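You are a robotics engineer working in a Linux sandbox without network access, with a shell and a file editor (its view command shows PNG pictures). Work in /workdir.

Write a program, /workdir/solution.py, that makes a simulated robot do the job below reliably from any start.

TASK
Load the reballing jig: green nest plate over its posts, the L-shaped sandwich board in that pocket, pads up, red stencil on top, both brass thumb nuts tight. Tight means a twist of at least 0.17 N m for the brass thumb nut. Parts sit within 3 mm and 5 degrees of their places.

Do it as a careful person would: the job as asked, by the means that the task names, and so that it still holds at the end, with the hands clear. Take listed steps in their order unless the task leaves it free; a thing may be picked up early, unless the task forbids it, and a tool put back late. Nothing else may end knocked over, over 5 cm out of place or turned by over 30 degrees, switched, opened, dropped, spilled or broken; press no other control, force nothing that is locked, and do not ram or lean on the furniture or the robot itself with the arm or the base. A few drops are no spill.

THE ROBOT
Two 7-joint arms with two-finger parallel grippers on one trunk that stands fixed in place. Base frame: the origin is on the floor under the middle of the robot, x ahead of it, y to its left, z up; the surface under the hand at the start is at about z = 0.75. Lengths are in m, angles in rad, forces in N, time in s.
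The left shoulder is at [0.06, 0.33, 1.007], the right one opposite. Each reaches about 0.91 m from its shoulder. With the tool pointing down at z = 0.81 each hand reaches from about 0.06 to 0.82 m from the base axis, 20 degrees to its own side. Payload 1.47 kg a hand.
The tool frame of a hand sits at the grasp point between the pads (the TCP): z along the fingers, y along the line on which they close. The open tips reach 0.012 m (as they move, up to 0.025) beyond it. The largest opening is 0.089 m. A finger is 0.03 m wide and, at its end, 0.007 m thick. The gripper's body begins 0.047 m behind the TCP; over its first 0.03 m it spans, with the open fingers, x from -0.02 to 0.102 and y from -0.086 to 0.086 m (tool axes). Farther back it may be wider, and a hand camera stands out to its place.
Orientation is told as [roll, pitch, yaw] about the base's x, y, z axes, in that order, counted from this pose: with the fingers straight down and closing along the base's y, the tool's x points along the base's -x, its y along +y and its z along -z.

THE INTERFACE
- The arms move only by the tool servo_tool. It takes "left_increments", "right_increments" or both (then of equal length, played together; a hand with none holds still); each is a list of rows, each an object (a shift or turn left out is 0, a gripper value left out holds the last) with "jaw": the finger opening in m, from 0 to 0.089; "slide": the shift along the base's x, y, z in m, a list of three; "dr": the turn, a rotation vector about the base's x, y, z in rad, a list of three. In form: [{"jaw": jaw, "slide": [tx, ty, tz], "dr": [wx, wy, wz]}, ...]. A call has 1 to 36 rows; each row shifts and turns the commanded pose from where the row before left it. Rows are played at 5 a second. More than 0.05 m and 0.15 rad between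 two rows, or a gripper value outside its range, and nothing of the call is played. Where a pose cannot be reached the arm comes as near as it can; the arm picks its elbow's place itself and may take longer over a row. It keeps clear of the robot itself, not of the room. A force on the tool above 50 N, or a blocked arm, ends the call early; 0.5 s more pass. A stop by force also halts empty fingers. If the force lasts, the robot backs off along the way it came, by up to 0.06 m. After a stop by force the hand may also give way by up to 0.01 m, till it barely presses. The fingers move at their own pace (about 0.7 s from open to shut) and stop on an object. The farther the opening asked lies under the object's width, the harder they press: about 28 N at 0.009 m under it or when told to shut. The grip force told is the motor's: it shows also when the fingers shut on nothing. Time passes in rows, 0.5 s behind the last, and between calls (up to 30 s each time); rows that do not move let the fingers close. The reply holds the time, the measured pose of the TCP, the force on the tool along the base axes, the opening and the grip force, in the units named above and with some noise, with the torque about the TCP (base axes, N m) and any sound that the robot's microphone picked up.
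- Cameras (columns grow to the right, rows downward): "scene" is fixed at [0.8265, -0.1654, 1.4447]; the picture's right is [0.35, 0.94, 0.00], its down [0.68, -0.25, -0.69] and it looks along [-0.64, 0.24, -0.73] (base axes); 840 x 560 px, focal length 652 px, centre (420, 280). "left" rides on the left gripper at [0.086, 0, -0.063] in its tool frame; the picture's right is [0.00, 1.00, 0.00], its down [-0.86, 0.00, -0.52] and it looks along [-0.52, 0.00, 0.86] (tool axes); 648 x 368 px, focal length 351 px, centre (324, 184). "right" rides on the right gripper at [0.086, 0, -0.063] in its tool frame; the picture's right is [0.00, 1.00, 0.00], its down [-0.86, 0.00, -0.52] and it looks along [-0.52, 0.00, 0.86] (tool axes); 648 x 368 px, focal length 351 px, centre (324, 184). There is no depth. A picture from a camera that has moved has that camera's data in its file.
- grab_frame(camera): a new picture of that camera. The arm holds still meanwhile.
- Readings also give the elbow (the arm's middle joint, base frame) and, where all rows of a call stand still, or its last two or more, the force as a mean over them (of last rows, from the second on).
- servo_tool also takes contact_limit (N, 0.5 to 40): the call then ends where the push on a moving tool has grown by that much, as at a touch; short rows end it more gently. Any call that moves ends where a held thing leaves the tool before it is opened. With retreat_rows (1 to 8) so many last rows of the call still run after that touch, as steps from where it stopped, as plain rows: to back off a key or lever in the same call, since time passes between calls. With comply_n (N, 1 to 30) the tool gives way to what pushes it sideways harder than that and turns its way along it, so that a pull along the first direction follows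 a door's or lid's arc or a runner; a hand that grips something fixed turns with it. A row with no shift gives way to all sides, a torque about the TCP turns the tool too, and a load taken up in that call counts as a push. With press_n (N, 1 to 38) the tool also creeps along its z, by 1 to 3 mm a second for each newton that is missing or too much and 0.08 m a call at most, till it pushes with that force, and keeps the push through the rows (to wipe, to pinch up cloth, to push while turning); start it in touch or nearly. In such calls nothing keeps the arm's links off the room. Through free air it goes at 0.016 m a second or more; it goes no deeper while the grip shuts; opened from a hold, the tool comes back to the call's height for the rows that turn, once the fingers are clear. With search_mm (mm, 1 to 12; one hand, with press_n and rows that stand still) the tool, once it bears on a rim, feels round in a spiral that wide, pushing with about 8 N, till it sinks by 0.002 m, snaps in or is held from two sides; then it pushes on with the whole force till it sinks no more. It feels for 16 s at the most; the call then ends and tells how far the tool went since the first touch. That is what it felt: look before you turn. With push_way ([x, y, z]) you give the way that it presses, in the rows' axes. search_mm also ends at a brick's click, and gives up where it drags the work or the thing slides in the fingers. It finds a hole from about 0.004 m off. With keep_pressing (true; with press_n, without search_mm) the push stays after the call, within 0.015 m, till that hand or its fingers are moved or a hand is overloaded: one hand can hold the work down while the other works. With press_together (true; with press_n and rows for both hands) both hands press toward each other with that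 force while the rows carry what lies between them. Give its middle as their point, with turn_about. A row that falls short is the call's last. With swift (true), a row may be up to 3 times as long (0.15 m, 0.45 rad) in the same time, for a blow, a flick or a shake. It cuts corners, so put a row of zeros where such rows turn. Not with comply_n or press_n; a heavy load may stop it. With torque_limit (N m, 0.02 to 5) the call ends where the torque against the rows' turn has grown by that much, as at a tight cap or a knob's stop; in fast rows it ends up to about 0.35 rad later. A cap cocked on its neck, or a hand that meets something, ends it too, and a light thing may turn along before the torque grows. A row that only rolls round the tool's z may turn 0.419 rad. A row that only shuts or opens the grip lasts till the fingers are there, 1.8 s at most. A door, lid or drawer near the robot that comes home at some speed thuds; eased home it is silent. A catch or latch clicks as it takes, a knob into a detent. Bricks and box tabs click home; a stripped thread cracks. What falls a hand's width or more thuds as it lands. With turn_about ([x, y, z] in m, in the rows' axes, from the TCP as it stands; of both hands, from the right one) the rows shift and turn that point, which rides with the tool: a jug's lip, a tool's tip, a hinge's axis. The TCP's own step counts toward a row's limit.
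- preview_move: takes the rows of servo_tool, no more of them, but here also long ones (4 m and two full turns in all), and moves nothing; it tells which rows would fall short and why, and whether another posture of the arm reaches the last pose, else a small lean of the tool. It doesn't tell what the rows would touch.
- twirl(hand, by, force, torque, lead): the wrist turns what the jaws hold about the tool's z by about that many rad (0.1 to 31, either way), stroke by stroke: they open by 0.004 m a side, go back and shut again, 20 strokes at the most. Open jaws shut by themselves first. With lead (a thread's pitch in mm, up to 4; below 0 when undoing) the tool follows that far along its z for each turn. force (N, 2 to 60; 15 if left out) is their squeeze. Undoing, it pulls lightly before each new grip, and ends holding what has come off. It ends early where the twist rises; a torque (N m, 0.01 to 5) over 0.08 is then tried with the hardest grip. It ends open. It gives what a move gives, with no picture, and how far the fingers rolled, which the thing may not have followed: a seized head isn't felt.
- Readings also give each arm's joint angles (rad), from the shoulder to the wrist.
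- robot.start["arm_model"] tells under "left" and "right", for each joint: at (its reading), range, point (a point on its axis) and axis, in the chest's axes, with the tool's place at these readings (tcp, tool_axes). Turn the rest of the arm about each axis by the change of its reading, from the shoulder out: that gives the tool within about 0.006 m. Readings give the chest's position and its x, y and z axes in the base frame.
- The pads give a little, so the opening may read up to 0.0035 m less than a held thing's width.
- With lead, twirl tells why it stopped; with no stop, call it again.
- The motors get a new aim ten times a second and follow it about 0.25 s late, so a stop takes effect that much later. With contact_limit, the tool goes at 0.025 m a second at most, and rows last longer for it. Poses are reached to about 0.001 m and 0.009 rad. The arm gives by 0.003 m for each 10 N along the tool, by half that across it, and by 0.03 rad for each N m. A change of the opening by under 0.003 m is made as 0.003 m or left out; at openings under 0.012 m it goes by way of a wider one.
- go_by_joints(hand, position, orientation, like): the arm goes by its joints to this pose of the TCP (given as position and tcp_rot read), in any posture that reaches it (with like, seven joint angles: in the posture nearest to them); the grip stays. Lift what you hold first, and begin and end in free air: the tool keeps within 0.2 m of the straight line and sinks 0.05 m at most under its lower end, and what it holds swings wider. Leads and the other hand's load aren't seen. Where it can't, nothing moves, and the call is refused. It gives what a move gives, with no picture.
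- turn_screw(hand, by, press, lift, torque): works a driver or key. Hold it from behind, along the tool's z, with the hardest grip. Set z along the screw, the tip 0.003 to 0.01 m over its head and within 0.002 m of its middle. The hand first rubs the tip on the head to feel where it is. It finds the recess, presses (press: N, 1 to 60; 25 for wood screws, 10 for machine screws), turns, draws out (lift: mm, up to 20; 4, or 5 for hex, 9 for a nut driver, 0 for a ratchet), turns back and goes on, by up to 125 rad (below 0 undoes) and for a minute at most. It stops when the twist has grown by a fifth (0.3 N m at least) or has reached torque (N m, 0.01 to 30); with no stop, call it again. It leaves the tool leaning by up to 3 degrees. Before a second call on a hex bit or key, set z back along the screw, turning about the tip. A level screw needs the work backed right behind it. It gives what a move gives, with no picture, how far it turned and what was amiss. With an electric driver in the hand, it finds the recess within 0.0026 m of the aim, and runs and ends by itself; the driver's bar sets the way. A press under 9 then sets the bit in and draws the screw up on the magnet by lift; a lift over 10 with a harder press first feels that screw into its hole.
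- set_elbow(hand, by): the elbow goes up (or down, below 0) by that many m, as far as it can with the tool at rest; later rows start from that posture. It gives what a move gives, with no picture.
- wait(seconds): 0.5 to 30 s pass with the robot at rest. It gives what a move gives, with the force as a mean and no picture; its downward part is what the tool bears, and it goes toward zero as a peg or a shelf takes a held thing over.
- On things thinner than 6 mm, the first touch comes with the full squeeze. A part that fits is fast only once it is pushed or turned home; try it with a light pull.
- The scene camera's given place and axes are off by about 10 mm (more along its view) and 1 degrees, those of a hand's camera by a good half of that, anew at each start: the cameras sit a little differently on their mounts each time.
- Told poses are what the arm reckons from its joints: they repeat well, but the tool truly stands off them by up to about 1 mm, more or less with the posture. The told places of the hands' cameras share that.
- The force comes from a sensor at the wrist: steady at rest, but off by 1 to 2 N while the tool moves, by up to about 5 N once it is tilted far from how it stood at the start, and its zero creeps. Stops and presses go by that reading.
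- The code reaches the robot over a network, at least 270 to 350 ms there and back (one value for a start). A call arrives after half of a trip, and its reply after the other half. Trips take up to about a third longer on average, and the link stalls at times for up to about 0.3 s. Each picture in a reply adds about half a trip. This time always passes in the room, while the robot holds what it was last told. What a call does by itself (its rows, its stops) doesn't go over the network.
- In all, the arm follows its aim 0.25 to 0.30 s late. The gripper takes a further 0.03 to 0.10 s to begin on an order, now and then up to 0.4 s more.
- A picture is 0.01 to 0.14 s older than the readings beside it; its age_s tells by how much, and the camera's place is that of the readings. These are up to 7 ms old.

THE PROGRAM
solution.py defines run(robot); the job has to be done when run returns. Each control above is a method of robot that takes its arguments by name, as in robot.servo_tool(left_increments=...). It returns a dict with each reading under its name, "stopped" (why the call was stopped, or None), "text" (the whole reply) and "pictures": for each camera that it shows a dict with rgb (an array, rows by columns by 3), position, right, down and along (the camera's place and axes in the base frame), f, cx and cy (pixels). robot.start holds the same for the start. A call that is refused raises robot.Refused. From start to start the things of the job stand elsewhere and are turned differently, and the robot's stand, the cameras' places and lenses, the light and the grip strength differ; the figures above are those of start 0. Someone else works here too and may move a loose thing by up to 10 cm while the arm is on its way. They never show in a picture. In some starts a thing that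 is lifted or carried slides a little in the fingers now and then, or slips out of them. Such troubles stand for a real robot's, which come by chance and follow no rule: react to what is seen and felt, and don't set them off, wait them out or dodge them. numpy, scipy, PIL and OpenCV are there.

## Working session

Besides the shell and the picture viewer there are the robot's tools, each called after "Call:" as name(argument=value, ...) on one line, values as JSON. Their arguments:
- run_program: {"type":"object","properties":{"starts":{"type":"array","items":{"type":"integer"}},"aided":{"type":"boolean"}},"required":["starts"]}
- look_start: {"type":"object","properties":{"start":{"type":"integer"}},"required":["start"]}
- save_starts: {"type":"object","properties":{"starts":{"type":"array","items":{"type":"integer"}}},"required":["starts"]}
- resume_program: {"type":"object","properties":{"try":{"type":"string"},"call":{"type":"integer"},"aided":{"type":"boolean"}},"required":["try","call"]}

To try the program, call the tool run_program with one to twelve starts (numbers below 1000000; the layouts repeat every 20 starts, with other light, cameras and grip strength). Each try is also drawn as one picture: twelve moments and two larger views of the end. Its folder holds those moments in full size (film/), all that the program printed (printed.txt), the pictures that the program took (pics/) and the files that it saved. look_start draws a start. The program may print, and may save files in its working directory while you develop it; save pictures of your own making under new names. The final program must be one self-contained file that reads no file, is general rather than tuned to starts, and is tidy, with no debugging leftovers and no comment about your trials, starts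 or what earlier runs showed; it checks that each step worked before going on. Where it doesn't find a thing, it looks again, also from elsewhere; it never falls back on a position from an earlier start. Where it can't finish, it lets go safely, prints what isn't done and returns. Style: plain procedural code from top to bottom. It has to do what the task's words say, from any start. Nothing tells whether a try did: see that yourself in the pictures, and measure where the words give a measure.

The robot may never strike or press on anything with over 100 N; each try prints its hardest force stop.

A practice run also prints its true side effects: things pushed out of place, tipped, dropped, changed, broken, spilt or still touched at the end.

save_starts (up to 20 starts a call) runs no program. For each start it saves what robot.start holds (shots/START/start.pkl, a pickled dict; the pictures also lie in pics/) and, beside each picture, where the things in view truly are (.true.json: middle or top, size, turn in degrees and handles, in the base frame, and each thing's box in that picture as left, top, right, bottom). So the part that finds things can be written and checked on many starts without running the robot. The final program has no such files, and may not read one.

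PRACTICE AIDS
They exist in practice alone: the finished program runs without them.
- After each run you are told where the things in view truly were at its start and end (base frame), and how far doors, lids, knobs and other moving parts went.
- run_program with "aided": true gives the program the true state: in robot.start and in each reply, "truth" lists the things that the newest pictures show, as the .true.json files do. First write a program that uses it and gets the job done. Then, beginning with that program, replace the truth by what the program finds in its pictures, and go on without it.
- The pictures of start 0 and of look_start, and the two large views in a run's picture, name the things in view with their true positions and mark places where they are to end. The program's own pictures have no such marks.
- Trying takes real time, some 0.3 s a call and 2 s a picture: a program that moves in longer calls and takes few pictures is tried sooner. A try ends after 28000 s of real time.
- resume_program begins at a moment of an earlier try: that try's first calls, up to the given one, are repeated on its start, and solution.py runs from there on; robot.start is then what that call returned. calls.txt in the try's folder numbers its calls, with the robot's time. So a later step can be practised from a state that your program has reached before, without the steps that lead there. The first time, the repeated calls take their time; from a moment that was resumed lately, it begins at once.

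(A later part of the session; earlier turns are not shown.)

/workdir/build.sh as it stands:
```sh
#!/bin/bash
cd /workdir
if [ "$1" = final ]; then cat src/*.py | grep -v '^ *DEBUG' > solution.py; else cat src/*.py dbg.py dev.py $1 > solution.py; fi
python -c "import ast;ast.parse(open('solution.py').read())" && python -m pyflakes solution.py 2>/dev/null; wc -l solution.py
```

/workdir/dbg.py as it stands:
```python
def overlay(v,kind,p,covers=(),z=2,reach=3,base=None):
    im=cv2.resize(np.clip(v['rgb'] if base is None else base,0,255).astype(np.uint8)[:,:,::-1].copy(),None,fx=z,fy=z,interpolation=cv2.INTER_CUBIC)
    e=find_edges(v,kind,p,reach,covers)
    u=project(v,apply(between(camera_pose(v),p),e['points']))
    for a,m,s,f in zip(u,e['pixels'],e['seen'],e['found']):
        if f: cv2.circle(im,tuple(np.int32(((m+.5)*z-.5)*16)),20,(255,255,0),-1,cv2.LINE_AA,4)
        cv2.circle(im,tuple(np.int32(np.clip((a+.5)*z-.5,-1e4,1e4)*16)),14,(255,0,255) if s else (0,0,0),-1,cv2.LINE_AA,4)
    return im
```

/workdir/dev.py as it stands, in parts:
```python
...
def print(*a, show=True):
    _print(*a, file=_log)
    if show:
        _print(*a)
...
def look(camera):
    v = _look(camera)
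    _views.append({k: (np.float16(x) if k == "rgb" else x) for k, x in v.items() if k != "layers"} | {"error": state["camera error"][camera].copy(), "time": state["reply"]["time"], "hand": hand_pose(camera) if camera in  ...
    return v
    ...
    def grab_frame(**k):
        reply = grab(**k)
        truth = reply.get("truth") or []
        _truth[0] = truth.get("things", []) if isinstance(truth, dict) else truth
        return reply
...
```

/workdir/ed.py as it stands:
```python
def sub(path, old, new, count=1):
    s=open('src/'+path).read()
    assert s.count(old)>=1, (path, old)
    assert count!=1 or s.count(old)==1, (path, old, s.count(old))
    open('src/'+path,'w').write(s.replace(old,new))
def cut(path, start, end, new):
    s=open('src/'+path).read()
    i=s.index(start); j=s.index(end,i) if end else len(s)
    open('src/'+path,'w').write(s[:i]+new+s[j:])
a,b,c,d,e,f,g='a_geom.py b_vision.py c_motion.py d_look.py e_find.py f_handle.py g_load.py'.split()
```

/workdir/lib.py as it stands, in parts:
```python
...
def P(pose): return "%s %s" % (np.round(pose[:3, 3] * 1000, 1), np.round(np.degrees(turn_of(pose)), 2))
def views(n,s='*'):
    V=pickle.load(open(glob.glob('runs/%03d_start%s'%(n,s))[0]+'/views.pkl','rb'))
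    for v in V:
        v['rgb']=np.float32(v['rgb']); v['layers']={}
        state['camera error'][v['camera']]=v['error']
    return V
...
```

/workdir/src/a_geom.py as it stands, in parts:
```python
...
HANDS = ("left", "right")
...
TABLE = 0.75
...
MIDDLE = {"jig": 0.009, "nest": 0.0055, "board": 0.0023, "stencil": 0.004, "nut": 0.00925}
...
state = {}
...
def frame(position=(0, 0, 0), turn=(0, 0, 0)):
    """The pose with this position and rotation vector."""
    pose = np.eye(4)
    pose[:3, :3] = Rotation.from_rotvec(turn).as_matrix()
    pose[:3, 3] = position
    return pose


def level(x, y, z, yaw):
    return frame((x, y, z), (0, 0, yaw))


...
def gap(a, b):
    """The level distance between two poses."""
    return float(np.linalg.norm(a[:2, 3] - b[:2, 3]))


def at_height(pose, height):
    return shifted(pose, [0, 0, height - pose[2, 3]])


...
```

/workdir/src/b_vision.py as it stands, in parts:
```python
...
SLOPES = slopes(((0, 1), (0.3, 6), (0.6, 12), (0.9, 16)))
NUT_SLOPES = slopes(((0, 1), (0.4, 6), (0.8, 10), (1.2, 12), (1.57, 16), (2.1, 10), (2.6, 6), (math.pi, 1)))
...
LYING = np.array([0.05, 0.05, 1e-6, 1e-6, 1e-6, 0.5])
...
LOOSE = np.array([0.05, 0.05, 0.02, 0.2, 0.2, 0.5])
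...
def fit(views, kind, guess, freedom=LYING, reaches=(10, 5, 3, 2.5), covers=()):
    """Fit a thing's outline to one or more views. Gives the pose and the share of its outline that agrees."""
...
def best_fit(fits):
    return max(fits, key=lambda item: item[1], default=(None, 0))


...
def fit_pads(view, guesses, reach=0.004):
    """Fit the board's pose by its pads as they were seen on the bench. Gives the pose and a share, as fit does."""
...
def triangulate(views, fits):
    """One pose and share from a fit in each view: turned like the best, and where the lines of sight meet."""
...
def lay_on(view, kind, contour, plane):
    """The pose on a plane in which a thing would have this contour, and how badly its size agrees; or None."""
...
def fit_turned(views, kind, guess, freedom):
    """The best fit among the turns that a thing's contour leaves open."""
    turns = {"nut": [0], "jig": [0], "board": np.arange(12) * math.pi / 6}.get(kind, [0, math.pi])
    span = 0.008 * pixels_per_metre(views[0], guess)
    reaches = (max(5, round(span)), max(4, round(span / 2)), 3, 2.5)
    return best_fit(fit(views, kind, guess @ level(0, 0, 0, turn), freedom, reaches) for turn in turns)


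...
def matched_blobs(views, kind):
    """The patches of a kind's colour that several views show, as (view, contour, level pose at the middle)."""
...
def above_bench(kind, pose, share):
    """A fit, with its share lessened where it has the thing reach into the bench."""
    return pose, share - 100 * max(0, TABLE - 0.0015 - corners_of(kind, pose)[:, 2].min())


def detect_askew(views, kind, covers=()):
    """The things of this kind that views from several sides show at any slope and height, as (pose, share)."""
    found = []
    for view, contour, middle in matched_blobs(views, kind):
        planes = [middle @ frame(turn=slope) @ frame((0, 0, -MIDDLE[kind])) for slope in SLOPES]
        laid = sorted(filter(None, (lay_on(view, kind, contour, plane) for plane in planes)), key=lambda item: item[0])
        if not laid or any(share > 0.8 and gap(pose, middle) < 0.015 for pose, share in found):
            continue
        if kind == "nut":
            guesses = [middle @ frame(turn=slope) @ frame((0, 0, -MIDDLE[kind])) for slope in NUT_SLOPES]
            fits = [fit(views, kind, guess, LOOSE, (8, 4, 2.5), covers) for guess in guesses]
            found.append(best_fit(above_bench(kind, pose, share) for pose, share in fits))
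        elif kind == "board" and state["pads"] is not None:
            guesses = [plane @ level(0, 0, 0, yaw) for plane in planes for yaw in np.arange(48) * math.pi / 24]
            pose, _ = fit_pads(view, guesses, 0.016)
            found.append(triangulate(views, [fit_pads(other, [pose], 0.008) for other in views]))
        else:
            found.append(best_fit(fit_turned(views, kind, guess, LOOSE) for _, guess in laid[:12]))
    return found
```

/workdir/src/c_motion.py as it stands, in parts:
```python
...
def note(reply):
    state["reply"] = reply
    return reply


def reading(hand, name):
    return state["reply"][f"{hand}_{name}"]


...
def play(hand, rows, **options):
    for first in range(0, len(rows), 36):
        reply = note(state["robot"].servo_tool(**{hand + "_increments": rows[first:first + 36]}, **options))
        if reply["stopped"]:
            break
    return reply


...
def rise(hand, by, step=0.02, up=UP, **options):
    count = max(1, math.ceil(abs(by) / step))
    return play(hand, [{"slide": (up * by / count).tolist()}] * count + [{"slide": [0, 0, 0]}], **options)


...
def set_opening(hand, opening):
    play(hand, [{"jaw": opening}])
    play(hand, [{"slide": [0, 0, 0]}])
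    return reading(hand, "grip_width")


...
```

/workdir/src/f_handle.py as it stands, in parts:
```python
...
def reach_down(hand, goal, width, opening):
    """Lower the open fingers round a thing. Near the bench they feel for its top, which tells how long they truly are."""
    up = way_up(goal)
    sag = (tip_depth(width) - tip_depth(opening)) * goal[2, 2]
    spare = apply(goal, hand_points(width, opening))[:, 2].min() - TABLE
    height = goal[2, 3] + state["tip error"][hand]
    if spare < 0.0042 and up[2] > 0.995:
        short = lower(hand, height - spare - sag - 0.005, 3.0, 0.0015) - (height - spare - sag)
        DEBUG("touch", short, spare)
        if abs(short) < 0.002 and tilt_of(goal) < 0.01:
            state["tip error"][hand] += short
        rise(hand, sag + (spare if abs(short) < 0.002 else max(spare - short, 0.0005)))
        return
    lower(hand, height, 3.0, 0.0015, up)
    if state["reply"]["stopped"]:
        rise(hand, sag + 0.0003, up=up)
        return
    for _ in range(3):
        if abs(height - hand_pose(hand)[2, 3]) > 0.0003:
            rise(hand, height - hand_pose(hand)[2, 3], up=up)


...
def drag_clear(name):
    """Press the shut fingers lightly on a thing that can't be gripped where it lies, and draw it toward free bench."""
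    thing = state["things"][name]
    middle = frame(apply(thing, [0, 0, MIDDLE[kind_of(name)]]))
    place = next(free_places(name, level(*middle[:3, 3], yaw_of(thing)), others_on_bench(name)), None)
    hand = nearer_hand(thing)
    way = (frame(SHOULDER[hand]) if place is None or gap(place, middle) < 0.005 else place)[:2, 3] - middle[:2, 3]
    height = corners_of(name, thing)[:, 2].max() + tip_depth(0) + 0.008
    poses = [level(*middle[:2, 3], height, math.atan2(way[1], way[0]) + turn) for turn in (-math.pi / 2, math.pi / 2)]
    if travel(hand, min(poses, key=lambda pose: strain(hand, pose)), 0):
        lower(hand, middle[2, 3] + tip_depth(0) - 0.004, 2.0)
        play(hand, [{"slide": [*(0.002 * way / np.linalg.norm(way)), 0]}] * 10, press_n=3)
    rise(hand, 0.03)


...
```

```bash
cd /workdir; f=runs/027_start1012/debug.txt; grep -m1 -B4 -A32 "^now nut 1" $f | sed 's/np.float64//g; s/  */ /g' | cut -c1-170; cat > /tmp/e.py <<'EOF'
exec(open('ed.py').read())
cut(b, 'def detect_askew(', None, '''def detect_askew(views, kind, covers):
    """The things of this kind that views from several sides show at any slope and height, as (pose, share).

    A slanting board is known by its pads. Till those have been seen it hasn't been lifted, and so it lies flat.
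    """
    found, flat = [], kind == "board" and state["pads"] is None
    for view, contour, middle in matched_blobs(views, kind):
        planes = [middle @ frame(turn=slope) @ frame((0, 0, -MIDDLE[kind])) for slope in SLOPES]
        planes = [at_height(middle, TABLE)] if flat else planes
        laid = sorted(filter(None, (lay_on(view, kind, contour, plane) for plane in planes)), key=lambda item: item[0])
        if not laid or any(share > 0.8 and gap(pose, middle) < 0.015 for pose, share in found):
            continue
        if kind == "nut":
            guesses = [middle @ frame(turn=slope) @ frame((0, 0, -MIDDLE[kind])) for slope in NUT_SLOPES]
            fits = [fit(views, kind, guess, LOOSE, (8, 4, 2.5), covers) for guess in guesses]
            found.append(best_fit(above_bench(kind, pose, share) for pose, share in fits))
        elif kind == "board" and not flat:
            guesses = [plane @ level(0, 0, 0, yaw) for plane in planes for yaw in np.arange(48) * math.pi / 24]
            pose, _ = fit_pads(view, guesses, 0.016)
            found.append(triangulate(views, [fit_pads(other, [pose], 0.008) for other in views]))
        else:
            found.append(best_fit(fit_turned(views, kind, guess, LYING if flat else LOOSE) for _, guess in laid[:12]))
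    return found
''')
EOF
python /tmp/e.py; cat > t21.py <<'EOF'
import sys,time,re
exec(open('lib.py').read())
state['pads']=None
for start in (1012,1013,1014):
    V=views(27,start)
    for t in sorted({int(l[1:l.index(']')]) for l in open('runs/027_start%d/debug.txt'%start) if 'examined board' in l}):
        vs=[v for v in V if t-14<v['time']<t+1 and v['camera']!='scene'][-3:]
        print(start,t,[(P(p),round(s,2)) for p,s in detect_askew(vs,'board',[])])
EOF
python t21.py
```

```text
 . 150.3 examine>travel>pass_over>move r [ 506. -212. 869.7] rot [ 0. -0. -2.89] F [0.2 0.1 0.3] w 0.0888 g 0 q [0.0, 0.1, 0.2, 2.2, -0.0, 0.8, 0.0] 
 . 153.9 examine>travel>pass_over>move r [ 502.3 -222.2 871. ] rot [ 0. -0. 2.1] F [0.3 0. 0.3] w 0.0888 g 0 q [0.1, 0.1, 0.2, 2.2, -0.0, 0.8, 1.3] 
[154] #3 examined nut right [ 513.4 -223.4 750.6] [ 0.38 3.44 -0.41] share 0.92 | [-15.3 -9.9 0.6] [ 3.82 1.71 -119.63]
 tilt 3 middle [ 513.9 -223.5 757.6]
now nut 1 [ 513.4 -223.4 750. ] [0. 0. 0.] tilt 0
 . 157.9 drag_clear>travel>pass_over>move r [ 513.6 -222.5 839.9] rot [0. 0. 1.8] F [0.3 0.1 0.4] w 0.0000 g 18 q [0.1, 0.2, 0.1, 2.2, -0.0, 0.7, 1.6] 
 . 160.8 drag_clear>travel>pass_over>move r [ 513.4 -222.8 796.6] rot [0. 0. 1.8] F [ 0.5 -0.1 0.4] w 0.0000 g 19 q [0.1, 0.3, 0.1, 2.3, -0.1, 0.6, 1.6] 
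 . 163.6 mount>drag_clear>lower>rise r [ 513.6 -222.3 779.5] rot [0. 0. 1.8] F [0.2 0.1 0.4] w 0.0000 g 19 q [0.1, 0.3, 0.1, 2.3, -0.1, 0.6, 1.6] 
 . 166.5 mount>drag_clear r [ 494.7 -227.2 774.5] rot [-0. 0. 1.8] F [1.6 0.7 2.4] w 0.0000 g 18 q [0.1, 0.3, 0.1, 2.3, -0.1, 0.5, 1.6] 
 . 167.9 mount>drag_clear>rise r [ 495.2 -227.8 803.2] rot [-0. -0. 1.8] F [ 0.2 -0.1 0.5] w 0.0000 g 19 q [0.1, 0.2, 0.1, 2.3, -0.0, 0.6, 1.6] 
 . 169.4 examine>travel>pass_over>rise r [ 494.9 -227.5 840.2] rot [-0. -0. 1.8] F [ 0.2 -0.1 0.4] w 0.0000 g 18 q [0.1, 0.1, 0.1, 2.3, -0.0, 0.7, 1.6] 
 . 175.1 examine>travel>pass_over>move r [ 513. -213.6 870. ] rot [ 0. 0. -1.61] F [0. 0. 0.3] w 0.0888 g 0 q [-0.1, 0.1, 0.3, 2.2, -0.1, 0.8, -1.2] 
 . 178.8 examine>travel>pass_over>move r [ 523.1 -221.9 870. ] rot [ 0. 0. -2.92] F [0.3 0.2 0.5] w 0.0888 g 0 q [0.0, 0.1, 0.2, 2.2, -0.0, 0.8, 0.0] 
 . 182.4 examine>travel>pass_over>move r [ 518.2 -230.8 869.7] rot [ 0. -0. 2.08] F [0.3 0. 0.5] w 0.0888 g 0 q [0.1, 0.1, 0.1, 2.2, -0.0, 0.8, 1.3] 
[182] #4 examined nut right [ 558.4 -302.3 750.4] [ 1.04 1.28 -0.05] share 0.77 | [ 44.9 -78.9 0.4] [ 1.04 1.28 -0.05]
 tilt 2 middle [ 558.5 -302.4 757.4]
[182] #5 examined nut right [ 558.6 -302.5 750.2] [-0.15 -0.96 0.2 ] share 0.77 | [ 45.2 -79.1 0.2] [-0.15 -0.96 0.2 ]
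 tilt 1 middle [ 558.5 -302.5 757.2]
 . 187.5 examine>travel>pass_over>rise r [ 517.9 -230.2 900.2] rot [0. 0. 2.08] F [0. 0.1 0.3] w 0.0888 g 0 q [0.1, 0.1, 0.1, 2.2, -0.0, 0.9, 1.3] 
 . 193.4 examine>travel>pass_over>move r [ 548.9 -281. 919.4] rot [ 0. -0. -1.18] F [ 0.1 -0.1 0.1] w 0.0888 g 0 q [-0.1, 0.1, 0.2, 2.0, -0.0, 1.0, -1.8] 
 . 197.2 examine>travel>pass_over>move r [ 577.6 -287.3 921.1] rot [-0. -0. -2.49] F [ 0.2 -0.1 0.5] w 0.0888 g 0 q [0.0, 0.2, 0.1, 1.9, -0.0, 1.0, -0.6] 
 . 200.8 examine>travel>pass_over>move r [ 577.6 -316.6 919.6] rot [-0. 0. 2.49] F [ 0.2 -0.2 0.3] w 0.0888 g 0 q [0.1, 0.2, -0.0, 1.9, 0.0, 1.0, 0.7] 
[201] #6 examined nut right [ 558.3 -303. 750.4] [-3.33 1.84 -0.37] share 0.99 | [-0. -0.7 0.4] [-3.33 1.84 -0.37]
 tilt 4 middle [ 558.5 -302.6 757.3]
now nut 1 [ 558.3 -303. 750. ] [0. 0. 0.] tilt 0
 . 208.4 examine>travel>pass_over>move r [337.5 22.6 900. ] rot [ 0. -0. -0.95] F [0.2 0. 0.5] w 0.0888 g 0 q [0.5, 0.0, 0.4, 2.2, -0.0, 0.9, -1.3] 
 . 210.9 examine>travel>pass_over>move r [338.1 22.5 870. ] rot [ 0. 0. -0.96] F [ 0.3 -0.1 0.4] w 0.0888 g 0 q [0.5, 0.1, 0.4, 2.3, -0.0, 0.8, -1.3] 
 . 214.5 examine>travel>pass_over>move r [349. 22.6 869.9] rot [-0.01 -0. -2.25] F [0.3 0.1 0.3] w 0.0888 g 0 q [0.5, 0.1, 0.3, 2.2, -0.0, 0.8, 0.0] 
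 . 218.2 examine>travel>pass_over>move r [351.4 11.4 869.9] rot [0. 0. 2.73] F [0.2 0.1 0.3] w 0.0888 g 0 q [0.6, 0.1, 0.3, 2.3, -0.0, 0.8, 1.3] 
[218] #7 examined board right [365.1 1.9 748.3] [ 0.31 22.79 -168.05] share 0.72 | [-19.4 17.3 -1.7] [-15.27 1.82 -1.52]
 tilt 15 middle [365.2 1.3 750.5]
[218] #8 examined board right [365.3 2. 748.5] [ 2.26 22.83 -167.56] share 0.72 | [-19.6 17.3 -1.5] [-15.2 3.14 -1.05]
 tilt 16 middle [365.3 1.4 750.7]
[218] #9 examined board right [365.4 2. 748.7] [ 4.01 22.1 -167.12] share 0.72 | [-19.8 17.3 -1.3] [-14.62 4.28 -0.55]
 tilt 15 middle [365.4 1.4 751. ]
now board [365.1 1.9 754.6] [ 0.31 22.79 -168.05] tilt 15
 . 231.5 drag_clear>travel>pass_over>move r [365.1 1.8 839.8] rot [ 0. -0. -2.77] F [ 0.2 -0.2 0.3] w 0.0000 g 20 q [0.5, 0.1, 0.3, 2.3, -0.1, 0.7, 0.5] 
1012 218 [('[365.7   0.7 750. ] [  -0.     -0.   -167.99]', np.float64(0.98))]
1012 254 [('[372.6 -18.8 750. ] [  -0.     -0.   -168.02]', np.float64(0.99))]
1013 169 [('[389.4 129.5 750. ] [  0.     0.   103.79]', np.float64(0.97))]
1013 204 [('[372.3 139.7 750. ] [  0.     0.   103.72]', np.float64(0.96))]
1014 220 [('[287.4 -21.5 750. ] [  0.    -0.   136.36]', np.float64(0.94))]
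1014 254 [('[276.2 -38.4 750. ] [  0.     0.   136.27]', np.float64(0.99))]
```

```bash
cd /workdir; cat > /tmp/e.py <<'EOF'
exec(open('ed.py').read())
sub(f, '''        play(hand, [{"slide": [*(0.002 * way / np.linalg.norm(way)), 0]}] * 10, press_n=3)
''', '''        if state["reply"]["stopped"]:
            play(hand, [{"slide": [*(0.002 * way / np.linalg.norm(way)), 0]}] * 10, press_n=3)
''')
EOF
python /tmp/e.py; tail -22 runs/026_start1011/calls.txt; tail -32 runs/026_start1011/debug.txt | sed 's/np.float64//g; s/  */ /g' | cut -c1-200
```

```text
441 1075.7 s servo_tool
442 1124.7 s twirl
443 1126.6 s servo_tool
444 1126.9 s grab_frame
445 1128.5 s servo_tool
446 1129.8 s servo_tool
447 1131.1 s servo_tool
448 1132.4 s servo_tool
449 1181.5 s twirl
450 1183.4 s servo_tool
451 1183.7 s grab_frame
452 1185.3 s servo_tool
453 1234.2 s twirl
454 1238.3 s servo_tool
455 1238.6 s grab_frame
456 1240.2 s servo_tool
457 1241.5 s servo_tool
458 1242.8 s servo_tool
459 1243.1 s grab_frame
460 1245.4 s servo_tool
461 1249.1 s servo_tool
462 1250.4 s go_by_joints
 . 1073.8 mount>screw_down>centre_on_post>move l [515.4 82.1 826.2] rot [0. 0. 2.65] F [-0.6 -0.7 0. ] w 0.0356 g 0 q [0.1, 0.4, 0.4, 2.0, -0.2, 0.8, 0.1] 
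[1074] #50 measure stencil left [516. 121. 779.] [ 0. 0. 89.86] share 1.00 | [0.2 0.1 0. ] [ 0. 0. -0.01]
 . 1075.7 screw_down>centre_on_post>align>move l [514.6 81.8 817.3] rot [ 0. -0. 2.64] F [-0.6 -0.5 -0.2] w 0.0356 g 0 q [0.1, 0.4, 0.4, 2.0, -0.2, 0.8, 0.1] 
 . 1124.7 mount>screw_down l [515.7 81.8 815.3] rot [ 0.01 -0. 2.2 ] F [-0.4 -0.6 0.2] w 0.0351 g 0 q [0.2, 0.4, 0.4, 2.0, -0.2, 0.8, -0.3] 
[1125] twirl 13.003 6 None
 . 1126.6 mount>screw_down>centre_on_post>move l [515.5 82.2 815. ] rot [ 0.01 -0. 2.64] F [-0.5 -0.5 0.5] w 0.0351 g 0 q [0.2, 0.4, 0.3, 2.0, -0.1, 0.8, 0.1] 
[1127] #51 measure stencil left [516.1 120.9 779. ] [ 0. 0. 89.83] share 1.00 | [-0.1 -0.2 0. ] [ 0. 0. -0.03]
 . 1128.5 screw_down>centre_on_post>align>move l [514.4 81.4 817.4] rot [-0.01 0. 2.64] F [-0.5 -0.5 0.2] w 0.0351 g 0 q [0.2, 0.4, 0.3, 2.0, -0.2, 0.8, 0.1] 
 . 1129.8 screw_down>centre_on_post>align>move l [515.9 81.6 817.4] rot [ 0.01 -0. 2.65] F [-0.5 -0.4 0.1] w 0.0351 g 0 q [0.2, 0.4, 0.3, 2.0, -0.1, 0.8, 0.1] 
 . 1131.1 screw_down>centre_on_post>align>move l [514.8 82.2 817.6] rot [-0.01 0. 2.64] F [-0.2 -0.7 0.2] w 0.0351 g 0 q [0.2, 0.4, 0.3, 2.0, -0.2, 0.8, 0.1] 
 . 1132.4 screw_down>centre_on_post>align>move l [514.9 80.9 816.5] rot [ 0.01 -0. 2.64] F [-0.4 -0.5 0.3] w 0.0351 g 0 q [0.2, 0.4, 0.3, 2.0, -0.1, 0.8, 0.1] 
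 . 1181.5 mount>screw_down l [514.3 82. 814.8] rot [0.01 0.01 2.2 ] F [-0.6 -0.4 0.2] w 0.0351 g 0 q [0.2, 0.4, 0.3, 2.0, -0.2, 0.7, -0.3] 
[1182] twirl 13.003 6 None
 . 1183.4 mount>screw_down>centre_on_post>move l [514.3 82. 813.9] rot [0. 0. 2.65] F [-0.6 -0.1 0. ] w 0.0351 g 0 q [0.3, 0.4, 0.2, 2.0, -0.1, 0.7, 0.1] 
[1183] #52 measure stencil left [516. 120. 779.] [ 0. 0. 89.31] share 1.00 | [-0.9 0.1 0. ] [ 0. 0. -0.52]
 . 1185.3 screw_down>centre_on_post>align>move l [514.6 81. 817. ] rot [0. 0. 2.64] F [-0.6 -0.3 -0.2] w 0.0351 g 0 q [0.3, 0.4, 0.2, 2.0, -0.1, 0.8, 0.1] 
 . 1234.2 mount>screw_down l [514.5 81.3 814.9] rot [ 0. -0.01 0.78] F [-0.7 -0.5 0.2] w 0.0356 g 0 q [0.0, 0.4, 0.5, 2.0, -0.3, 0.8, -1.6] the twist at the wrist rose to the torque asked for
[1234] twirl 12.078 6 the twist at the wrist rose to the torque asked for
 . 1238.3 mount>screw_down>centre_on_post>move l [514.4 81. 814.8] rot [ 0. -0. 2.64] F [-0.7 -0.6 0.3] w 0.0356 g 0 q [0.3, 0.4, 0.2, 2.0, -0.1, 0.7, 0.1] 
[1238] #53 measure stencil left [516.2 119.8 779. ] [ 0. 0. 89.1] share 1.00 | [-0.2 -0.1 0. ] [ 0. 0. -0.22]
 . 1240.2 screw_down>centre_on_post>align>move l [514.5 81.1 818.2] rot [ 0. -0. 2.64] F [-0.7 -0.8 0.1] w 0.0356 g 0 q [0.3, 0.4, 0.2, 2.0, -0.1, 0.8, 0.1] 
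 . 1241.5 screw_down>centre_on_post>align>move l [514.6 81. 817. ] rot [ 0. -0. 2.64] F [-0.6 -0.6 0.1] w 0.0356 g 0 q [0.3, 0.4, 0.2, 2.0, -0.1, 0.8, 0.1] 
 . 1242.8 mount>screw_down>rise l [514.5 80.3 831.6] rot [0. 0. 2.64] F [-0.6 -0.2 0.1] w 0.0356 g 0 q [0.3, 0.3, 0.2, 2.0, -0.1, 0.8, 0.1] 
[1243] #54 measure stencil left [515.9 120. 779. ] [ 0. 0. 89.1] share 1.00 | [0.1 0.2 0. ] [0. 0. 0.01]
[1243] #55 nut height nut 2 left [516. 81.1 787.8] [-0. 0. 89.1] share 0.85 | [ 0.1 -0.7 0.8] [0. 0. 0.]
The nut 2 is in its place.
 . 1245.4 park>rise l [514.6 80.1 899.2] rot [0. 0. 2.64] F [-0.7 -0.6 0.2] w 0.0356 g 0 q [0.3, 0.2, 0.2, 2.0, -0.1, 0.9, 0.0] 
 . 1249.1 park>move l [ 328.2 419.6 1079. ] rot [-0. -0. -2.82] F [-0.7 -0.7 0.1] w 0.0356 g 0 q [-0.1, -0.7, -0.1, 2.3, -0.1, 1.5, 0.1] 
 . 1250.4 _run_code>park l [ 329.7 419.4 1079.8] rot [-0. -0. -2.82] F [-0.6 -0.7 0.2] w 0.0356 g 0 q [-0.3, -0.7, -0.0, 2.3, -0.0, 1.5, 0.0] 
The jig is loaded and both nuts are tight.
camera left [-0. -3.8 4.7] [ 0.42 -0.04 0.28] [0.0012 0.0007 0.001 ]
camera right [-0.3 5. -7.7] [ 0.49 0.21 -0.13] [0.0005 0.0004 0.0003]
```

```bash
cd /workdir; cat > h2.py <<'EOF'


def run(robot):
    state.update({"robot": robot, "reply": robot.start, "things": {"jig": level(.516,.12,.75,1.555)}, "holding": None, "parked": {"right"}, "offset": {h: np.zeros(3) for h in HANDS}})
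    h = "left"
    def say(tag):
        print(tag, "yaw %.3f" % reading(h, "tcp_rot")[2], reading(h, "moment"), reading(h, "contact_force"), reading(h, "grasp_force"), [l for l in state["reply"]["text"].split("\n") if "heard" in l])
    say("open")
    set_opening(h, 0.0); say("shut")
    for k in range(14):
        play(h, [{"dr": [0, 0, -0.015]}] * 2 + [{"slide": [0, 0, 0]}] * 2); say("cw")
    set_opening(h, 0.036); rise(h, 0.03); look("left"); look("scene")
EOF
./build.sh h2.py
```

```text
1660 solution.py
```

Call:
resume_program(try="026_start1011", call=457)

```text
start 1011: the program crashed; ended at 990 s after 20 calls; force stops 0; side effects: none; picture: runs/028_start1011/film.png
truly, at the start (base frame, m): green nest plate middle [0.462, 0.298, 0.755], turned 86.0 degrees; sandwich board middle [0.364, 0.102, 0.752], turned -41.0 degrees; red stencil middle [0.402, -0.121, 0.754], turned -120.0 degrees; brass thumb nut middle [0.433, 0.105, 0.757], turned -131.0 degrees; brass thumb nut middle [0.472, 0.0, 0.757], turned -43.0 degrees; drinking glass middle [0.612, 0.405, 0.793], turned 90.0 degrees; reballing jig middle [0.515, 0.12, 0.774], turned -90.0 degrees; board brush middle [0.64, -0.078, 0.753], turned 121.0 degrees; battery charger plug middle [0.68, 0.49, 0.806], turned 0.0 degrees; polishing cloth middle [0.664, 0.156, 0.75], its own corners [[0.749, 0.116, 0.751], [0.703, 0.236, 0.75], [0.582, 0.196, 0.751], [0.628, 0.076, 0.75]], 100% lying open; press weight middle [0.715, -0.14, 0.776], turned 66.0 degrees; old phone screen middle [0.66, -0.285, 0.751], turned 90.0 degrees; battery charger cord middle [0.755, 0.393, 0.759]; steel parts dish middle [0.715, 0.035, 0.758], turned 90.0 degrees; spare battery middle [0.795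, 0.325, 0.752], turned 86.0 degrees; spare battery middle [0.8, 0.245, 0.752], turned 93.0 degrees
truly, at the end (base frame, m): green nest plate middle [0.552, 0.143, 0.773], turned -123.0 degrees; sandwich board middle [0.364, 0.102, 0.752], turned -41.0 degrees; red stencil middle [0.4, -0.12, 0.754], turned -128.0 degrees; brass thumb nut middle [0.462, 0.128, 0.757], turned -144.0 degrees; brass thumb nut middle [0.556, 0.052, 0.757], turned -17.0 degrees; reballing jig middle [0.519, 0.127, 0.774], turned -92.0 degrees; board brush middle [0.64, -0.078, 0.753], turned 121.0 degrees; drinking glass middle [0.612, 0.405, 0.793], turned 90.0 degrees
open yaw 0.302 [0.1, -0.1, -0.02] [-0.4, -0.6, 0.1] 0.1 []
shut yaw 0.304 [0.12, -0.1, -0.02] [-0.5, -0.7, 0.1] 22.3 []
cw yaw 0.274 [0.07, -0.09, -0.01] [-0.4, -0.5, 0.2] 22.4 []
cw yaw 0.242 [0.08, -0.1, -0.01] [-0.5, -0.4, 0.1] 22.8 []
cw yaw 0.215 [0.09, -0.15, -0.02] [-0.8, -0.6, 0.2] 22.3 []
cw yaw 0.185 [0.09, -0.11, -0.02] [-0.6, -0.5, 0.1] 23.2 []
cw yaw 0.154 [0.07, -0.11, -0.01] [-0.6, -0.4, 0.1] 22.3 []
cw yaw 0.122 [0.08, -0.12, -0.02] [-0.6, -0.4, -0.1] 22.3 []
cw yaw 0.096 [0.07, -0.13, -0.02] [-0.7, -0.3, 0.1] 23.2 []
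cw yaw 0.066 [0.08, -0.13, -0.01] [-0.6, -0.4, 0.1] 22.8 []
cw yaw 0.035 [0.12, -0.12, -0.02] [-0.6, -0.7, 0.1] 22.8 []
cw yaw 0.005 [0.1, -0.08, -0.01] [-0.4, -0.6, 0.1] 22.3 []
cw yaw -0.025 [0.1, -0.1, -0.01] [-0.5, -0.6, 0.1] 22.8 []
cw yaw -0.058 [0.1, -0.11, -0.02] [-0.6, -0.5, 0.0] 22.5 []
cw yaw -0.087 [0.1, -0.13, -0.02] [-0.6, -0.6, -0.2] 22.7 []
cw yaw -0.117 [0.11, -0.14, -0.02] [-0.7, -0.5, -0.2] 22.5 []
Traceback (most recent call last):
  File "solution.py", line 1660, in run
    set_opening(h, 0.036); rise(h, 0.03); look("left"); look("scene")
                                          ~~~~^^^^^^^^
  File "solution.py", line 1617, in look
    v = _look(camera)
  File "solution.py", line 669, in look
    pixels = project(view, apply(np.linalg.inv(camera_pose(view)), BENCH_GRID.reshape(-1, 3)))
                                               ~~~~~~~~~~~^^^^^^
  File "solution.py", line 228, in camera_pose
    return view["told"] @ state["camera error"][view["camera"]]
                          ~~~~~^^^^^^^^^^^^^^^^
KeyError: 'camera error'
```

```bash
cd /workdir; tail -14 runs/019_start30/calls.txt; tail -14 runs/019_start30/debug.txt | sed 's/np.float64//g; s/  */ /g' | cut -c1-200; sed -i 's/; look("left"); look("scene")/; robot.grab_frame(camera="left"); robot.grab_frame(camera="scene")/' h2.py
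```

```text
253 755.4 s servo_tool
254 755.8 s grab_frame
255 757.4 s servo_tool
256 770.4 s twirl
257 772.1 s servo_tool
258 772.5 s grab_frame
259 774.1 s servo_tool
260 775.4 s servo_tool
261 776.7 s servo_tool
262 778.0 s servo_tool
263 778.4 s grab_frame
264 780.6 s servo_tool
265 784.7 s servo_tool
266 786.6 s go_by_joints
[772] #60 measure stencil right [463.4 73. 779. ] [-0. -0. 90.23] share 1.00 | [-0.1 -0.3 -0. ] [-0. 0. -0.03]
 . 774.1 screw_down>centre_on_post>align>move r [463.8 33.2 818.3] rot [ 0.01 -0. -2.41] F [ 0.8 0. -1.1] w 0.0363 g 0 
 . 775.4 screw_down>centre_on_post>align>move r [464.2 34. 817.6] rot [-0. -0. -2.41] F [ 0.8 0.1 -1.6] w 0.0363 g 0 
 . 776.7 screw_down>centre_on_post>align>move r [463.9 33.5 818.2] rot [-0. 0. -2.4] F [ 0.5 0. -1.4] w 0.0363 g 0 
 . 778.0 mount>screw_down>rise r [463.6 33.4 833.3] rot [-0. 0. -2.4] F [ 0.4 -0.1 -1.5] w 0.0363 g 0 
[778] #61 measure stencil right [463.1 73.1 779. ] [-0. -0. 90.31] share 1.00 | [ 0.2 0.3 -0. ] [-0. 0. 0.08]
[778] #62 nut height nut 2 right [463. 34.1 787.2] [-0. -0. 90.31] share 0.83 | [-0. 0.3 0.2] [-0. -0. 0.]
The nut 2 is in its place.
 . 780.6 park>rise r [463.3 33.3 900.1] rot [-0. 0. -2.4] F [ 0.6 -0.4 -1.6] w 0.0363 g 0 
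 . 784.7 park>move r [ 331.1 -422.2 1080. ] rot [0. 0. 2.82] F [ 0.7 0.1 -1.5] w 0.0363 g 0 
 . 786.6 _run_code>park r [ 330.5 -420.4 1079.8] rot [0. 0. 2.82] F [ 0.6 0. -1. ] w 0.0363 g 0 
The jig is loaded and both nuts are tight.
camera left [0.1 1.4 3.1] [-0.12 -0.06 -0.17] [0.0002 0.0011 0.0008]
camera right [-4.3 -3.5 -4.9] [ 0. -0.11 -0.08] [-0.0006 0.0005 -0.0001]
```

```bash
cd /workdir; sed -i 's/h = "left"/h = "right"/; s/camera="left"/camera="right"/; s/"parked": {"right"}/"parked": {"left"}/' h2.py; ./build.sh h2.py
```

```text
1660 solution.py
```

Call:
resume_program(try="019_start30", call=261)

```text
start 30: the program ran to its end; ended at 809 s after 21 calls; force stops 0; side effects: none; picture: runs/029_start30/film.png
truly, at the start (base frame, m): green nest plate middle [0.436, 0.23, 0.755], turned 107.0 degrees; sandwich board middle [0.321, -0.143, 0.752], turned 32.0 degrees; red stencil middle [0.365, 0.026, 0.754], turned -91.0 degrees; brass thumb nut middle [0.294, 0.226, 0.757], turned -35.0 degrees; brass thumb nut middle [0.512, 0.243, 0.757], turned 151.0 degrees; reballing jig middle [0.465, 0.07, 0.774], turned -90.0 degrees; drinking glass middle [0.562, 0.355, 0.793], turned 90.0 degrees; board brush middle [0.59, -0.128, 0.753], turned 121.0 degrees; battery charger plug middle [0.63, 0.44, 0.806], turned 0.0 degrees; polishing cloth middle [0.614, 0.106, 0.75], its own corners [[0.699, 0.066, 0.751], [0.653, 0.186, 0.75], [0.532, 0.146, 0.751], [0.578, 0.026, 0.75]], 100% lying open; steel parts dish middle [0.665, -0.015, 0.758], turned 90.0 degrees; press weight middle [0.665, -0.19, 0.776], turned 66.0 degrees
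truly, at the end (base frame, m): green nest plate middle [0.463, 0.072, 0.773], turned -90.0 degrees; red stencil middle [0.463, 0.073, 0.783], turned -90.0 degrees; brass thumb nut middle [0.463, 0.034, 0.794], turned 58.0 degrees; brass thumb nut middle [0.463, 0.112, 0.794], turned -125.0 degrees; reballing jig middle [0.463, 0.073, 0.774], turned -90.0 degrees; polishing cloth middle [0.614, 0.106, 0.75], its own corners [[0.699, 0.066, 0.751], [0.653, 0.186, 0.75], [0.532, 0.146, 0.751], [0.578, 0.026, 0.75]], 100% lying open; board brush middle [0.59, -0.128, 0.753], turned 121.0 degrees; steel parts dish middle [0.665, -0.015, 0.758], turned 90.0 degrees; press weight middle [0.665, -0.19, 0.776], turned 66.0 degrees; drinking glass middle [0.562, 0.355, 0.793], turned 90.0 degrees; spare battery middle [0.75, 0.195, 0.752], turned 93.0 degrees; spare battery middle [0.745, 0.275, 0.752], turned 86.0 degrees; blunt opening shim middle [0.787, -0.18, 0.754], turned 90.0 degrees; battery charger cord middle [0.705, 0.343, 0.759]; second right small parts cabinet drawer middle [0.465, 0.645, 0.775], slid to 0.0 (shut 0.0, open 0.125); battery charger plug middle [0.63, 0.44, 0.806], turned 0.0 degrees
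truly, parts that move: second right small parts cabinet drawer slides from 0 (shut) to 125 (open) mm: 0 at the start, 0 to 0 on the way, 0 at the end; third right small parts cabinet drawer slides from 0 (shut) to 125 (open) mm: 0 at the start, 0 to 0 on the way, 0 at the end; charger switch slides from 0 (shut) to 10 (open) mm: 0 at the start, 0 to 0 on the way, 0 at the end
open yaw -2.403 [-0.02, 0.08, -0.01] [0.5, 0.0, -1.4] 0.0 []
shut yaw -2.403 [0.11, 0.14, -0.06] [0.0, -0.1, -1.4] 27.6 []
cw yaw -2.428 [0.12, 0.12, 0.15] [0.7, -0.4, -1.2] 28.1 []
cw yaw -2.456 [0.08, 0.13, 0.15] [1.0, -0.4, -1.5] 27.4 []
cw yaw -2.485 [0.07, 0.14, 0.13] [0.7, -0.2, -1.2] 28.1 []
cw yaw -2.517 [-0.07, 0.11, 0.13] [0.7, 0.2, -1.1] 27.7 []
cw yaw -2.548 [0.11, 0.18, 0.02] [0.3, -0.3, -1.2] 28.1 []
cw yaw -2.582 [0.06, 0.2, -0.02] [0.6, -0.3, -0.9] 27.8 []
cw yaw -2.607 [0.08, 0.17, 0.06] [0.9, -0.2, -1.2] 28.2 []
cw yaw -2.641 [-0.02, 0.07, 0.06] [0.7, 0.0, -1.4] 27.7 []
cw yaw -2.667 [0.14, 0.17, -0.03] [0.6, -0.7, -1.3] 27.7 []
cw yaw -2.700 [-0.01, 0.08, 0.06] [0.6, 0.2, -1.5] 27.5 []
cw yaw -2.730 [-0.02, 0.08, 0.13] [0.6, 0.2, -1.3] 27.7 []
cw yaw -2.756 [0.07, 0.06, 0.12] [0.5, -0.1, -1.0] 27.5 []
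cw yaw -2.784 [-0.01, 0.1, 0.06] [0.2, -0.1, -1.1] 28.1 []
cw yaw -2.819 [-0.16, 0.16, 0.11] [1.0, 0.2, -1.0] 28.1 []
```

```bash
cd /workdir; ls runs/019_start30 runs/029_start30 | grep -v "^o[0-9]"; ls runs/019_start30/pics | tail -4; ls runs/029_start30/pics; ls runs/019_start30/film; grep -n "twirl" runs/019_start30/debug.txt
```

```text
runs/019_start30:
calls.txt
debug.txt
film
film.png
pics
printed.txt
solution.py
views.pkl

runs/029_start30:
calls.txt
debug.txt
film
film.png
pics
printed.txt
solution.py
303_right.json
303_right.png
308_right.json
308_right.png
328_right.json
328_right.png
329_scene.json
329_scene.png
00_0s.png
01_24s.png
02_56s.png
03_81s.png
04_104s.png
05_133s.png
06_173s.png
07_216s.png
08_271s.png
09_369s.png
10_577s.png
11_787s.png
198:[369] twirl 13.003 6 None
206:[427] twirl 13.003 6 None
211:[483] twirl 13.003 7 None
219:[519] twirl 3.526 4 the twist at the wrist rose to the torque asked for
275:[636] twirl 13.003 6 None
283:[694] twirl 13.003 6 None
288:[750] twirl 13.003 7 None
293:[770] twirl 0.349 2 the twist at the wrist rose to the torque asked for
```

```bash
cd /workdir; python - <<'EOF'
import cv2,numpy as np,glob
a=cv2.imread(sorted(glob.glob('runs/019_start30/pics/*right.png'))[-1]); b=cv2.imread('runs/029_start30/pics/328_right.png')
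print(sorted(glob.glob('runs/019_start30/pics/*right.png'))[-1])
cv2.imwrite('v/a.png',cv2.resize(np.hstack([a,b]),None,fx=1.5,fy=1.5))
EOF
```

```text
runs/019_start30/pics/308_right.png
```

View /workdir/runs/019_start30/film.png

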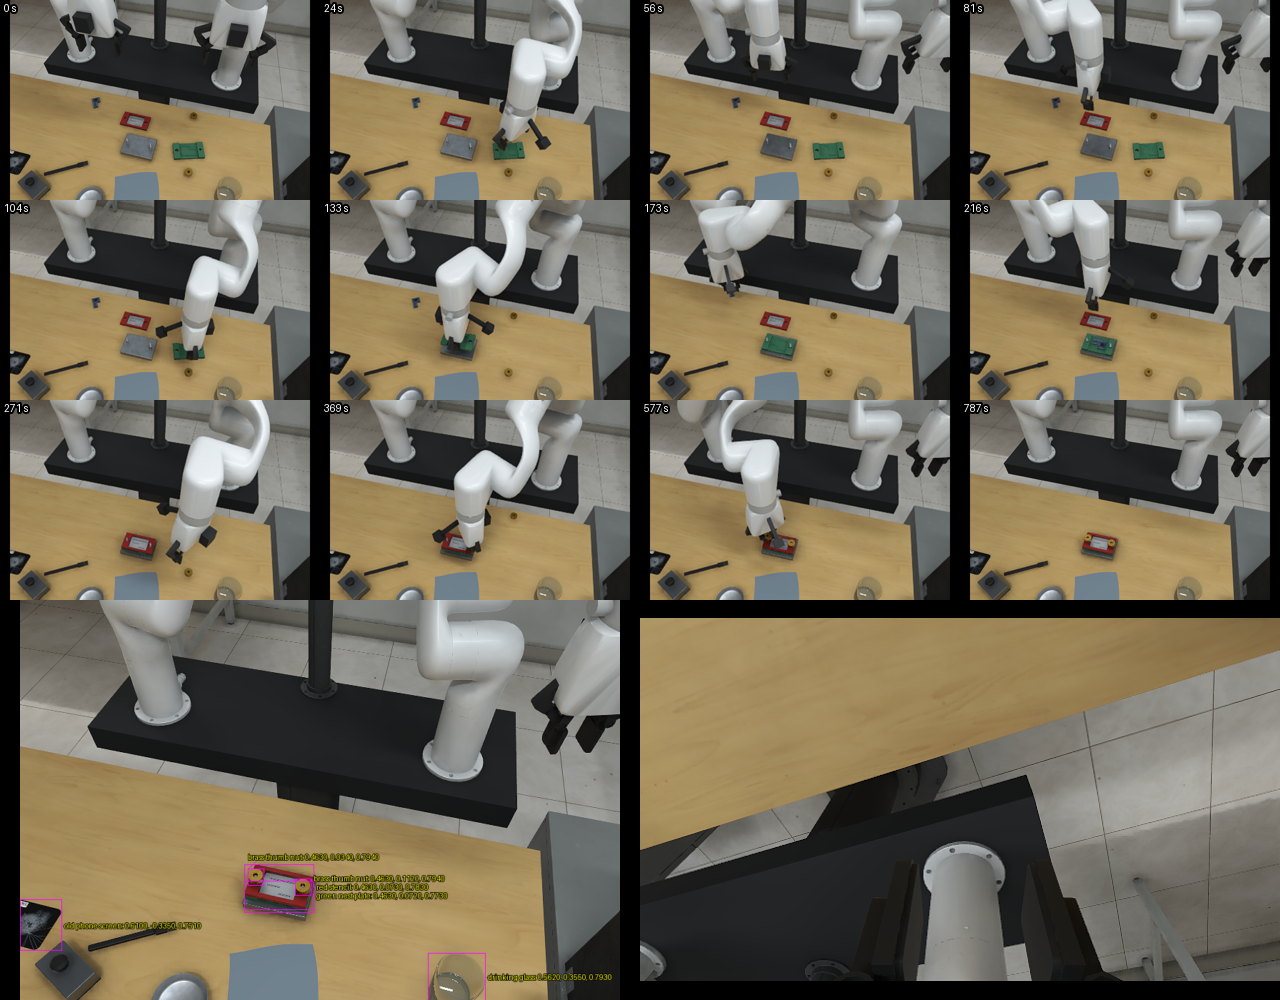

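```bash
cd /workdir; cat > h2.py <<'EOF'


def run(robot):
    state.update({"robot": robot, "reply": robot.start, "things": {"jig": level(.516,.12,.75,1.555)}, "holding": None, "parked": {"left"}, "offset": {h: np.zeros(3) for h in HANDS}})
    h = "right"
    def say(tag):
        r = state["reply"]
        t = robot.grab_frame(camera=h).get("truth") or []
        t = t.get("things", []) if isinstance(t, dict) else t
        print(tag, "yaw %.1f" % math.degrees(reading(h, "tcp_rot")[2]), reading(h, "moment"), reading(h, "grasp_force"), (r["stopped"] or "")[:60], r.get("fingers rolled"), [l for l in r["text"].split("\n") if "heard" in l],
              [(x["name"][:9], x["yaw"]) for x in t if "nut" in x["name"] and x["centre"][1] < 0.07 or "stencil" in x["name"]])
    say("open")
    set_opening(h, 0.0); say("shut")
    for k in range(4):
        play(h, [{"dr": [0, 0, -0.015]}] * 2 + [{"slide": [0, 0, 0]}] * 2); say("cw")
    for k in range(2):
        play(h, [{"dr": [0, 0, -0.02]}] * 10, torque_limit=0.2); say("cw limit")
    set_opening(h, 0.036)
    play(h, [{"dr": [0, 0, 0.1]}] * 4); say("back")
    for torque in (0.17, 0.23, 0.3, 0.4, 0.55):
        note(robot.twirl(hand=h, by=2, force=20, torque=torque, lead=1.0)); say("twirl %.2f" % torque)
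EOF
./build.sh h2.py
```

```text
1669 solution.py
```

Call:
resume_program(try="019_start30", call=261, aided=true)

```text
start 30: the program ran to its end; ended at 886 s after 30 calls; force stops 0; side effects: none; picture: runs/030_start30/film.png
truly, at the start (base frame, m): green nest plate middle [0.436, 0.23, 0.755], turned 107.0 degrees; sandwich board middle [0.321, -0.143, 0.752], turned 32.0 degrees; red stencil middle [0.365, 0.026, 0.754], turned -91.0 degrees; brass thumb nut middle [0.294, 0.226, 0.757], turned -35.0 degrees; brass thumb nut middle [0.512, 0.243, 0.757], turned 151.0 degrees; reballing jig middle [0.465, 0.07, 0.774], turned -90.0 degrees; drinking glass middle [0.562, 0.355, 0.793], turned 90.0 degrees; board brush middle [0.59, -0.128, 0.753], turned 121.0 degrees; battery charger plug middle [0.63, 0.44, 0.806], turned 0.0 degrees; polishing cloth middle [0.614, 0.106, 0.75], its own corners [[0.699, 0.066, 0.751], [0.653, 0.186, 0.75], [0.532, 0.146, 0.751], [0.578, 0.026, 0.75]], 100% lying open; steel parts dish middle [0.665, -0.015, 0.758], turned 90.0 degrees; press weight middle [0.665, -0.19, 0.776], turned 66.0 degrees
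truly, at the end (base frame, m): green nest plate middle [0.464, 0.072, 0.773], turned -90.0 degrees; red stencil middle [0.463, 0.073, 0.783], turned -90.0 degrees; brass thumb nut middle [0.463, 0.033, 0.794], turned 57.0 degrees; brass thumb nut middle [0.463, 0.111, 0.794], turned -125.0 degrees; reballing jig middle [0.463, 0.072, 0.774], turned -90.0 degrees; polishing cloth middle [0.614, 0.106, 0.75], its own corners [[0.699, 0.066, 0.751], [0.653, 0.186, 0.75], [0.532, 0.146, 0.751], [0.578, 0.026, 0.75]], 100% lying open; board brush middle [0.59, -0.128, 0.753], turned 121.0 degrees; steel parts dish middle [0.665, -0.015, 0.758], turned 90.0 degrees; press weight middle [0.665, -0.19, 0.776], turned 66.0 degrees; drinking glass middle [0.562, 0.355, 0.793], turned 90.0 degrees; old phone screen middle [0.61, -0.335, 0.751], turned 90.0 degrees
open yaw -137.7 [-0.02, 0.08, -0.01] 0.0  None [] [('red stenc', -90.0), ('brass thu', 59.0)]
shut yaw -137.6 [0.06, 0.12, -0.01] 27.6  None [] [('red stenc', -90.0), ('brass thu', 59.0)]
cw yaw -139.1 [0.11, 0.16, 0.13] 27.8  None [] [('red stenc', -90.0), ('brass thu', 59.0)]
cw yaw -140.7 [0.09, 0.12, 0.12] 27.7  None [] [('red stenc', -90.0), ('brass thu', 59.0)]
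cw yaw -142.4 [0.04, 0.07, 0.18] 27.8  None [] [('red stenc', -90.0), ('brass thu', 58.0)]
cw yaw -144.2 [-0.04, 0.06, 0.15] 27.8  None [] [('red stenc', -90.0), ('brass thu', 58.0)]
cw limit yaw -155.8 [0.0, 0.08, 0.11] 28.1  None [] [('red stenc', -90.0), ('brass thu', 58.0)]
cw limit yaw -167.1 [0.0, 0.08, 0.16] 28.2  None [] [('red stenc', -90.0), ('brass thu', 58.0)]
back yaw -144.7 [-0.03, 0.05, -0.02] 0.1  None [] [('red stenc', -90.0), ('brass thu', 58.0)]
twirl 0.17 yaw -157.5 [0.0, 0.09, -0.01] 0.1 the twist at the wrist rose to the torque asked for 0.017 [] [('red stenc', -90.0), ('brass thu', 58.0)]
twirl 0.23 yaw 180.0 [-0.04, 0.11, -0.02] 0.1 the twist at the wrist rose to the torque asked for 0.279 [] [('red stenc', -90.0), ('brass thu', 58.0)]
twirl 0.30 yaw 65.2 [-0.03, 0.13, -0.02] 0.0  2.007 [] [('red stenc', -90.0), ('brass thu', 57.0)]
twirl 0.40 yaw 72.0 [0.02, 0.16, -0.02] 0.1  2.007 [] [('red stenc', -90.0), ('brass thu', 57.0)]
twirl 0.55 yaw 79.0 [0.01, 0.14, -0.02] 0.0  2.007 [] [('red stenc', -90.0), ('brass thu', 57.0)]
```

```bash
cd /workdir; python - <<'EOF'
s=open('h2.py').read()
i=s.index('    set_opening(h, 0.0); say("shut")')
s=s[:i]+'''    set_opening(h, 0.0); say("shut")
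    for k in range(3):
        play(h, [{"dr": [0, 0, 0.015]}] * 2 + [{"slide": [0, 0, 0]}] * 2); say("ccw")
    set_opening(h, 0.036)
    note(robot.twirl(hand=h, by=-0.6, force=30, lead=-1.0)); say("undo")
    set_opening(h, 0.0); say("shut")
    for k in range(22):
        play(h, [{"dr": [0, 0, -0.02]}] * 2 + [{"slide": [0, 0, 0]}] * 2); say("cw")
'''
s=s.replace('''reading(h, "moment"), reading(h, "grasp_force")''','''reading(h, "moment")[2]''').replace('''(x["name"][:9], x["yaw"])''','''x["yaw"]''')
open('h2.py','w').write(s)
EOF
./build.sh h2.py
```

```text
1668 solution.py
```

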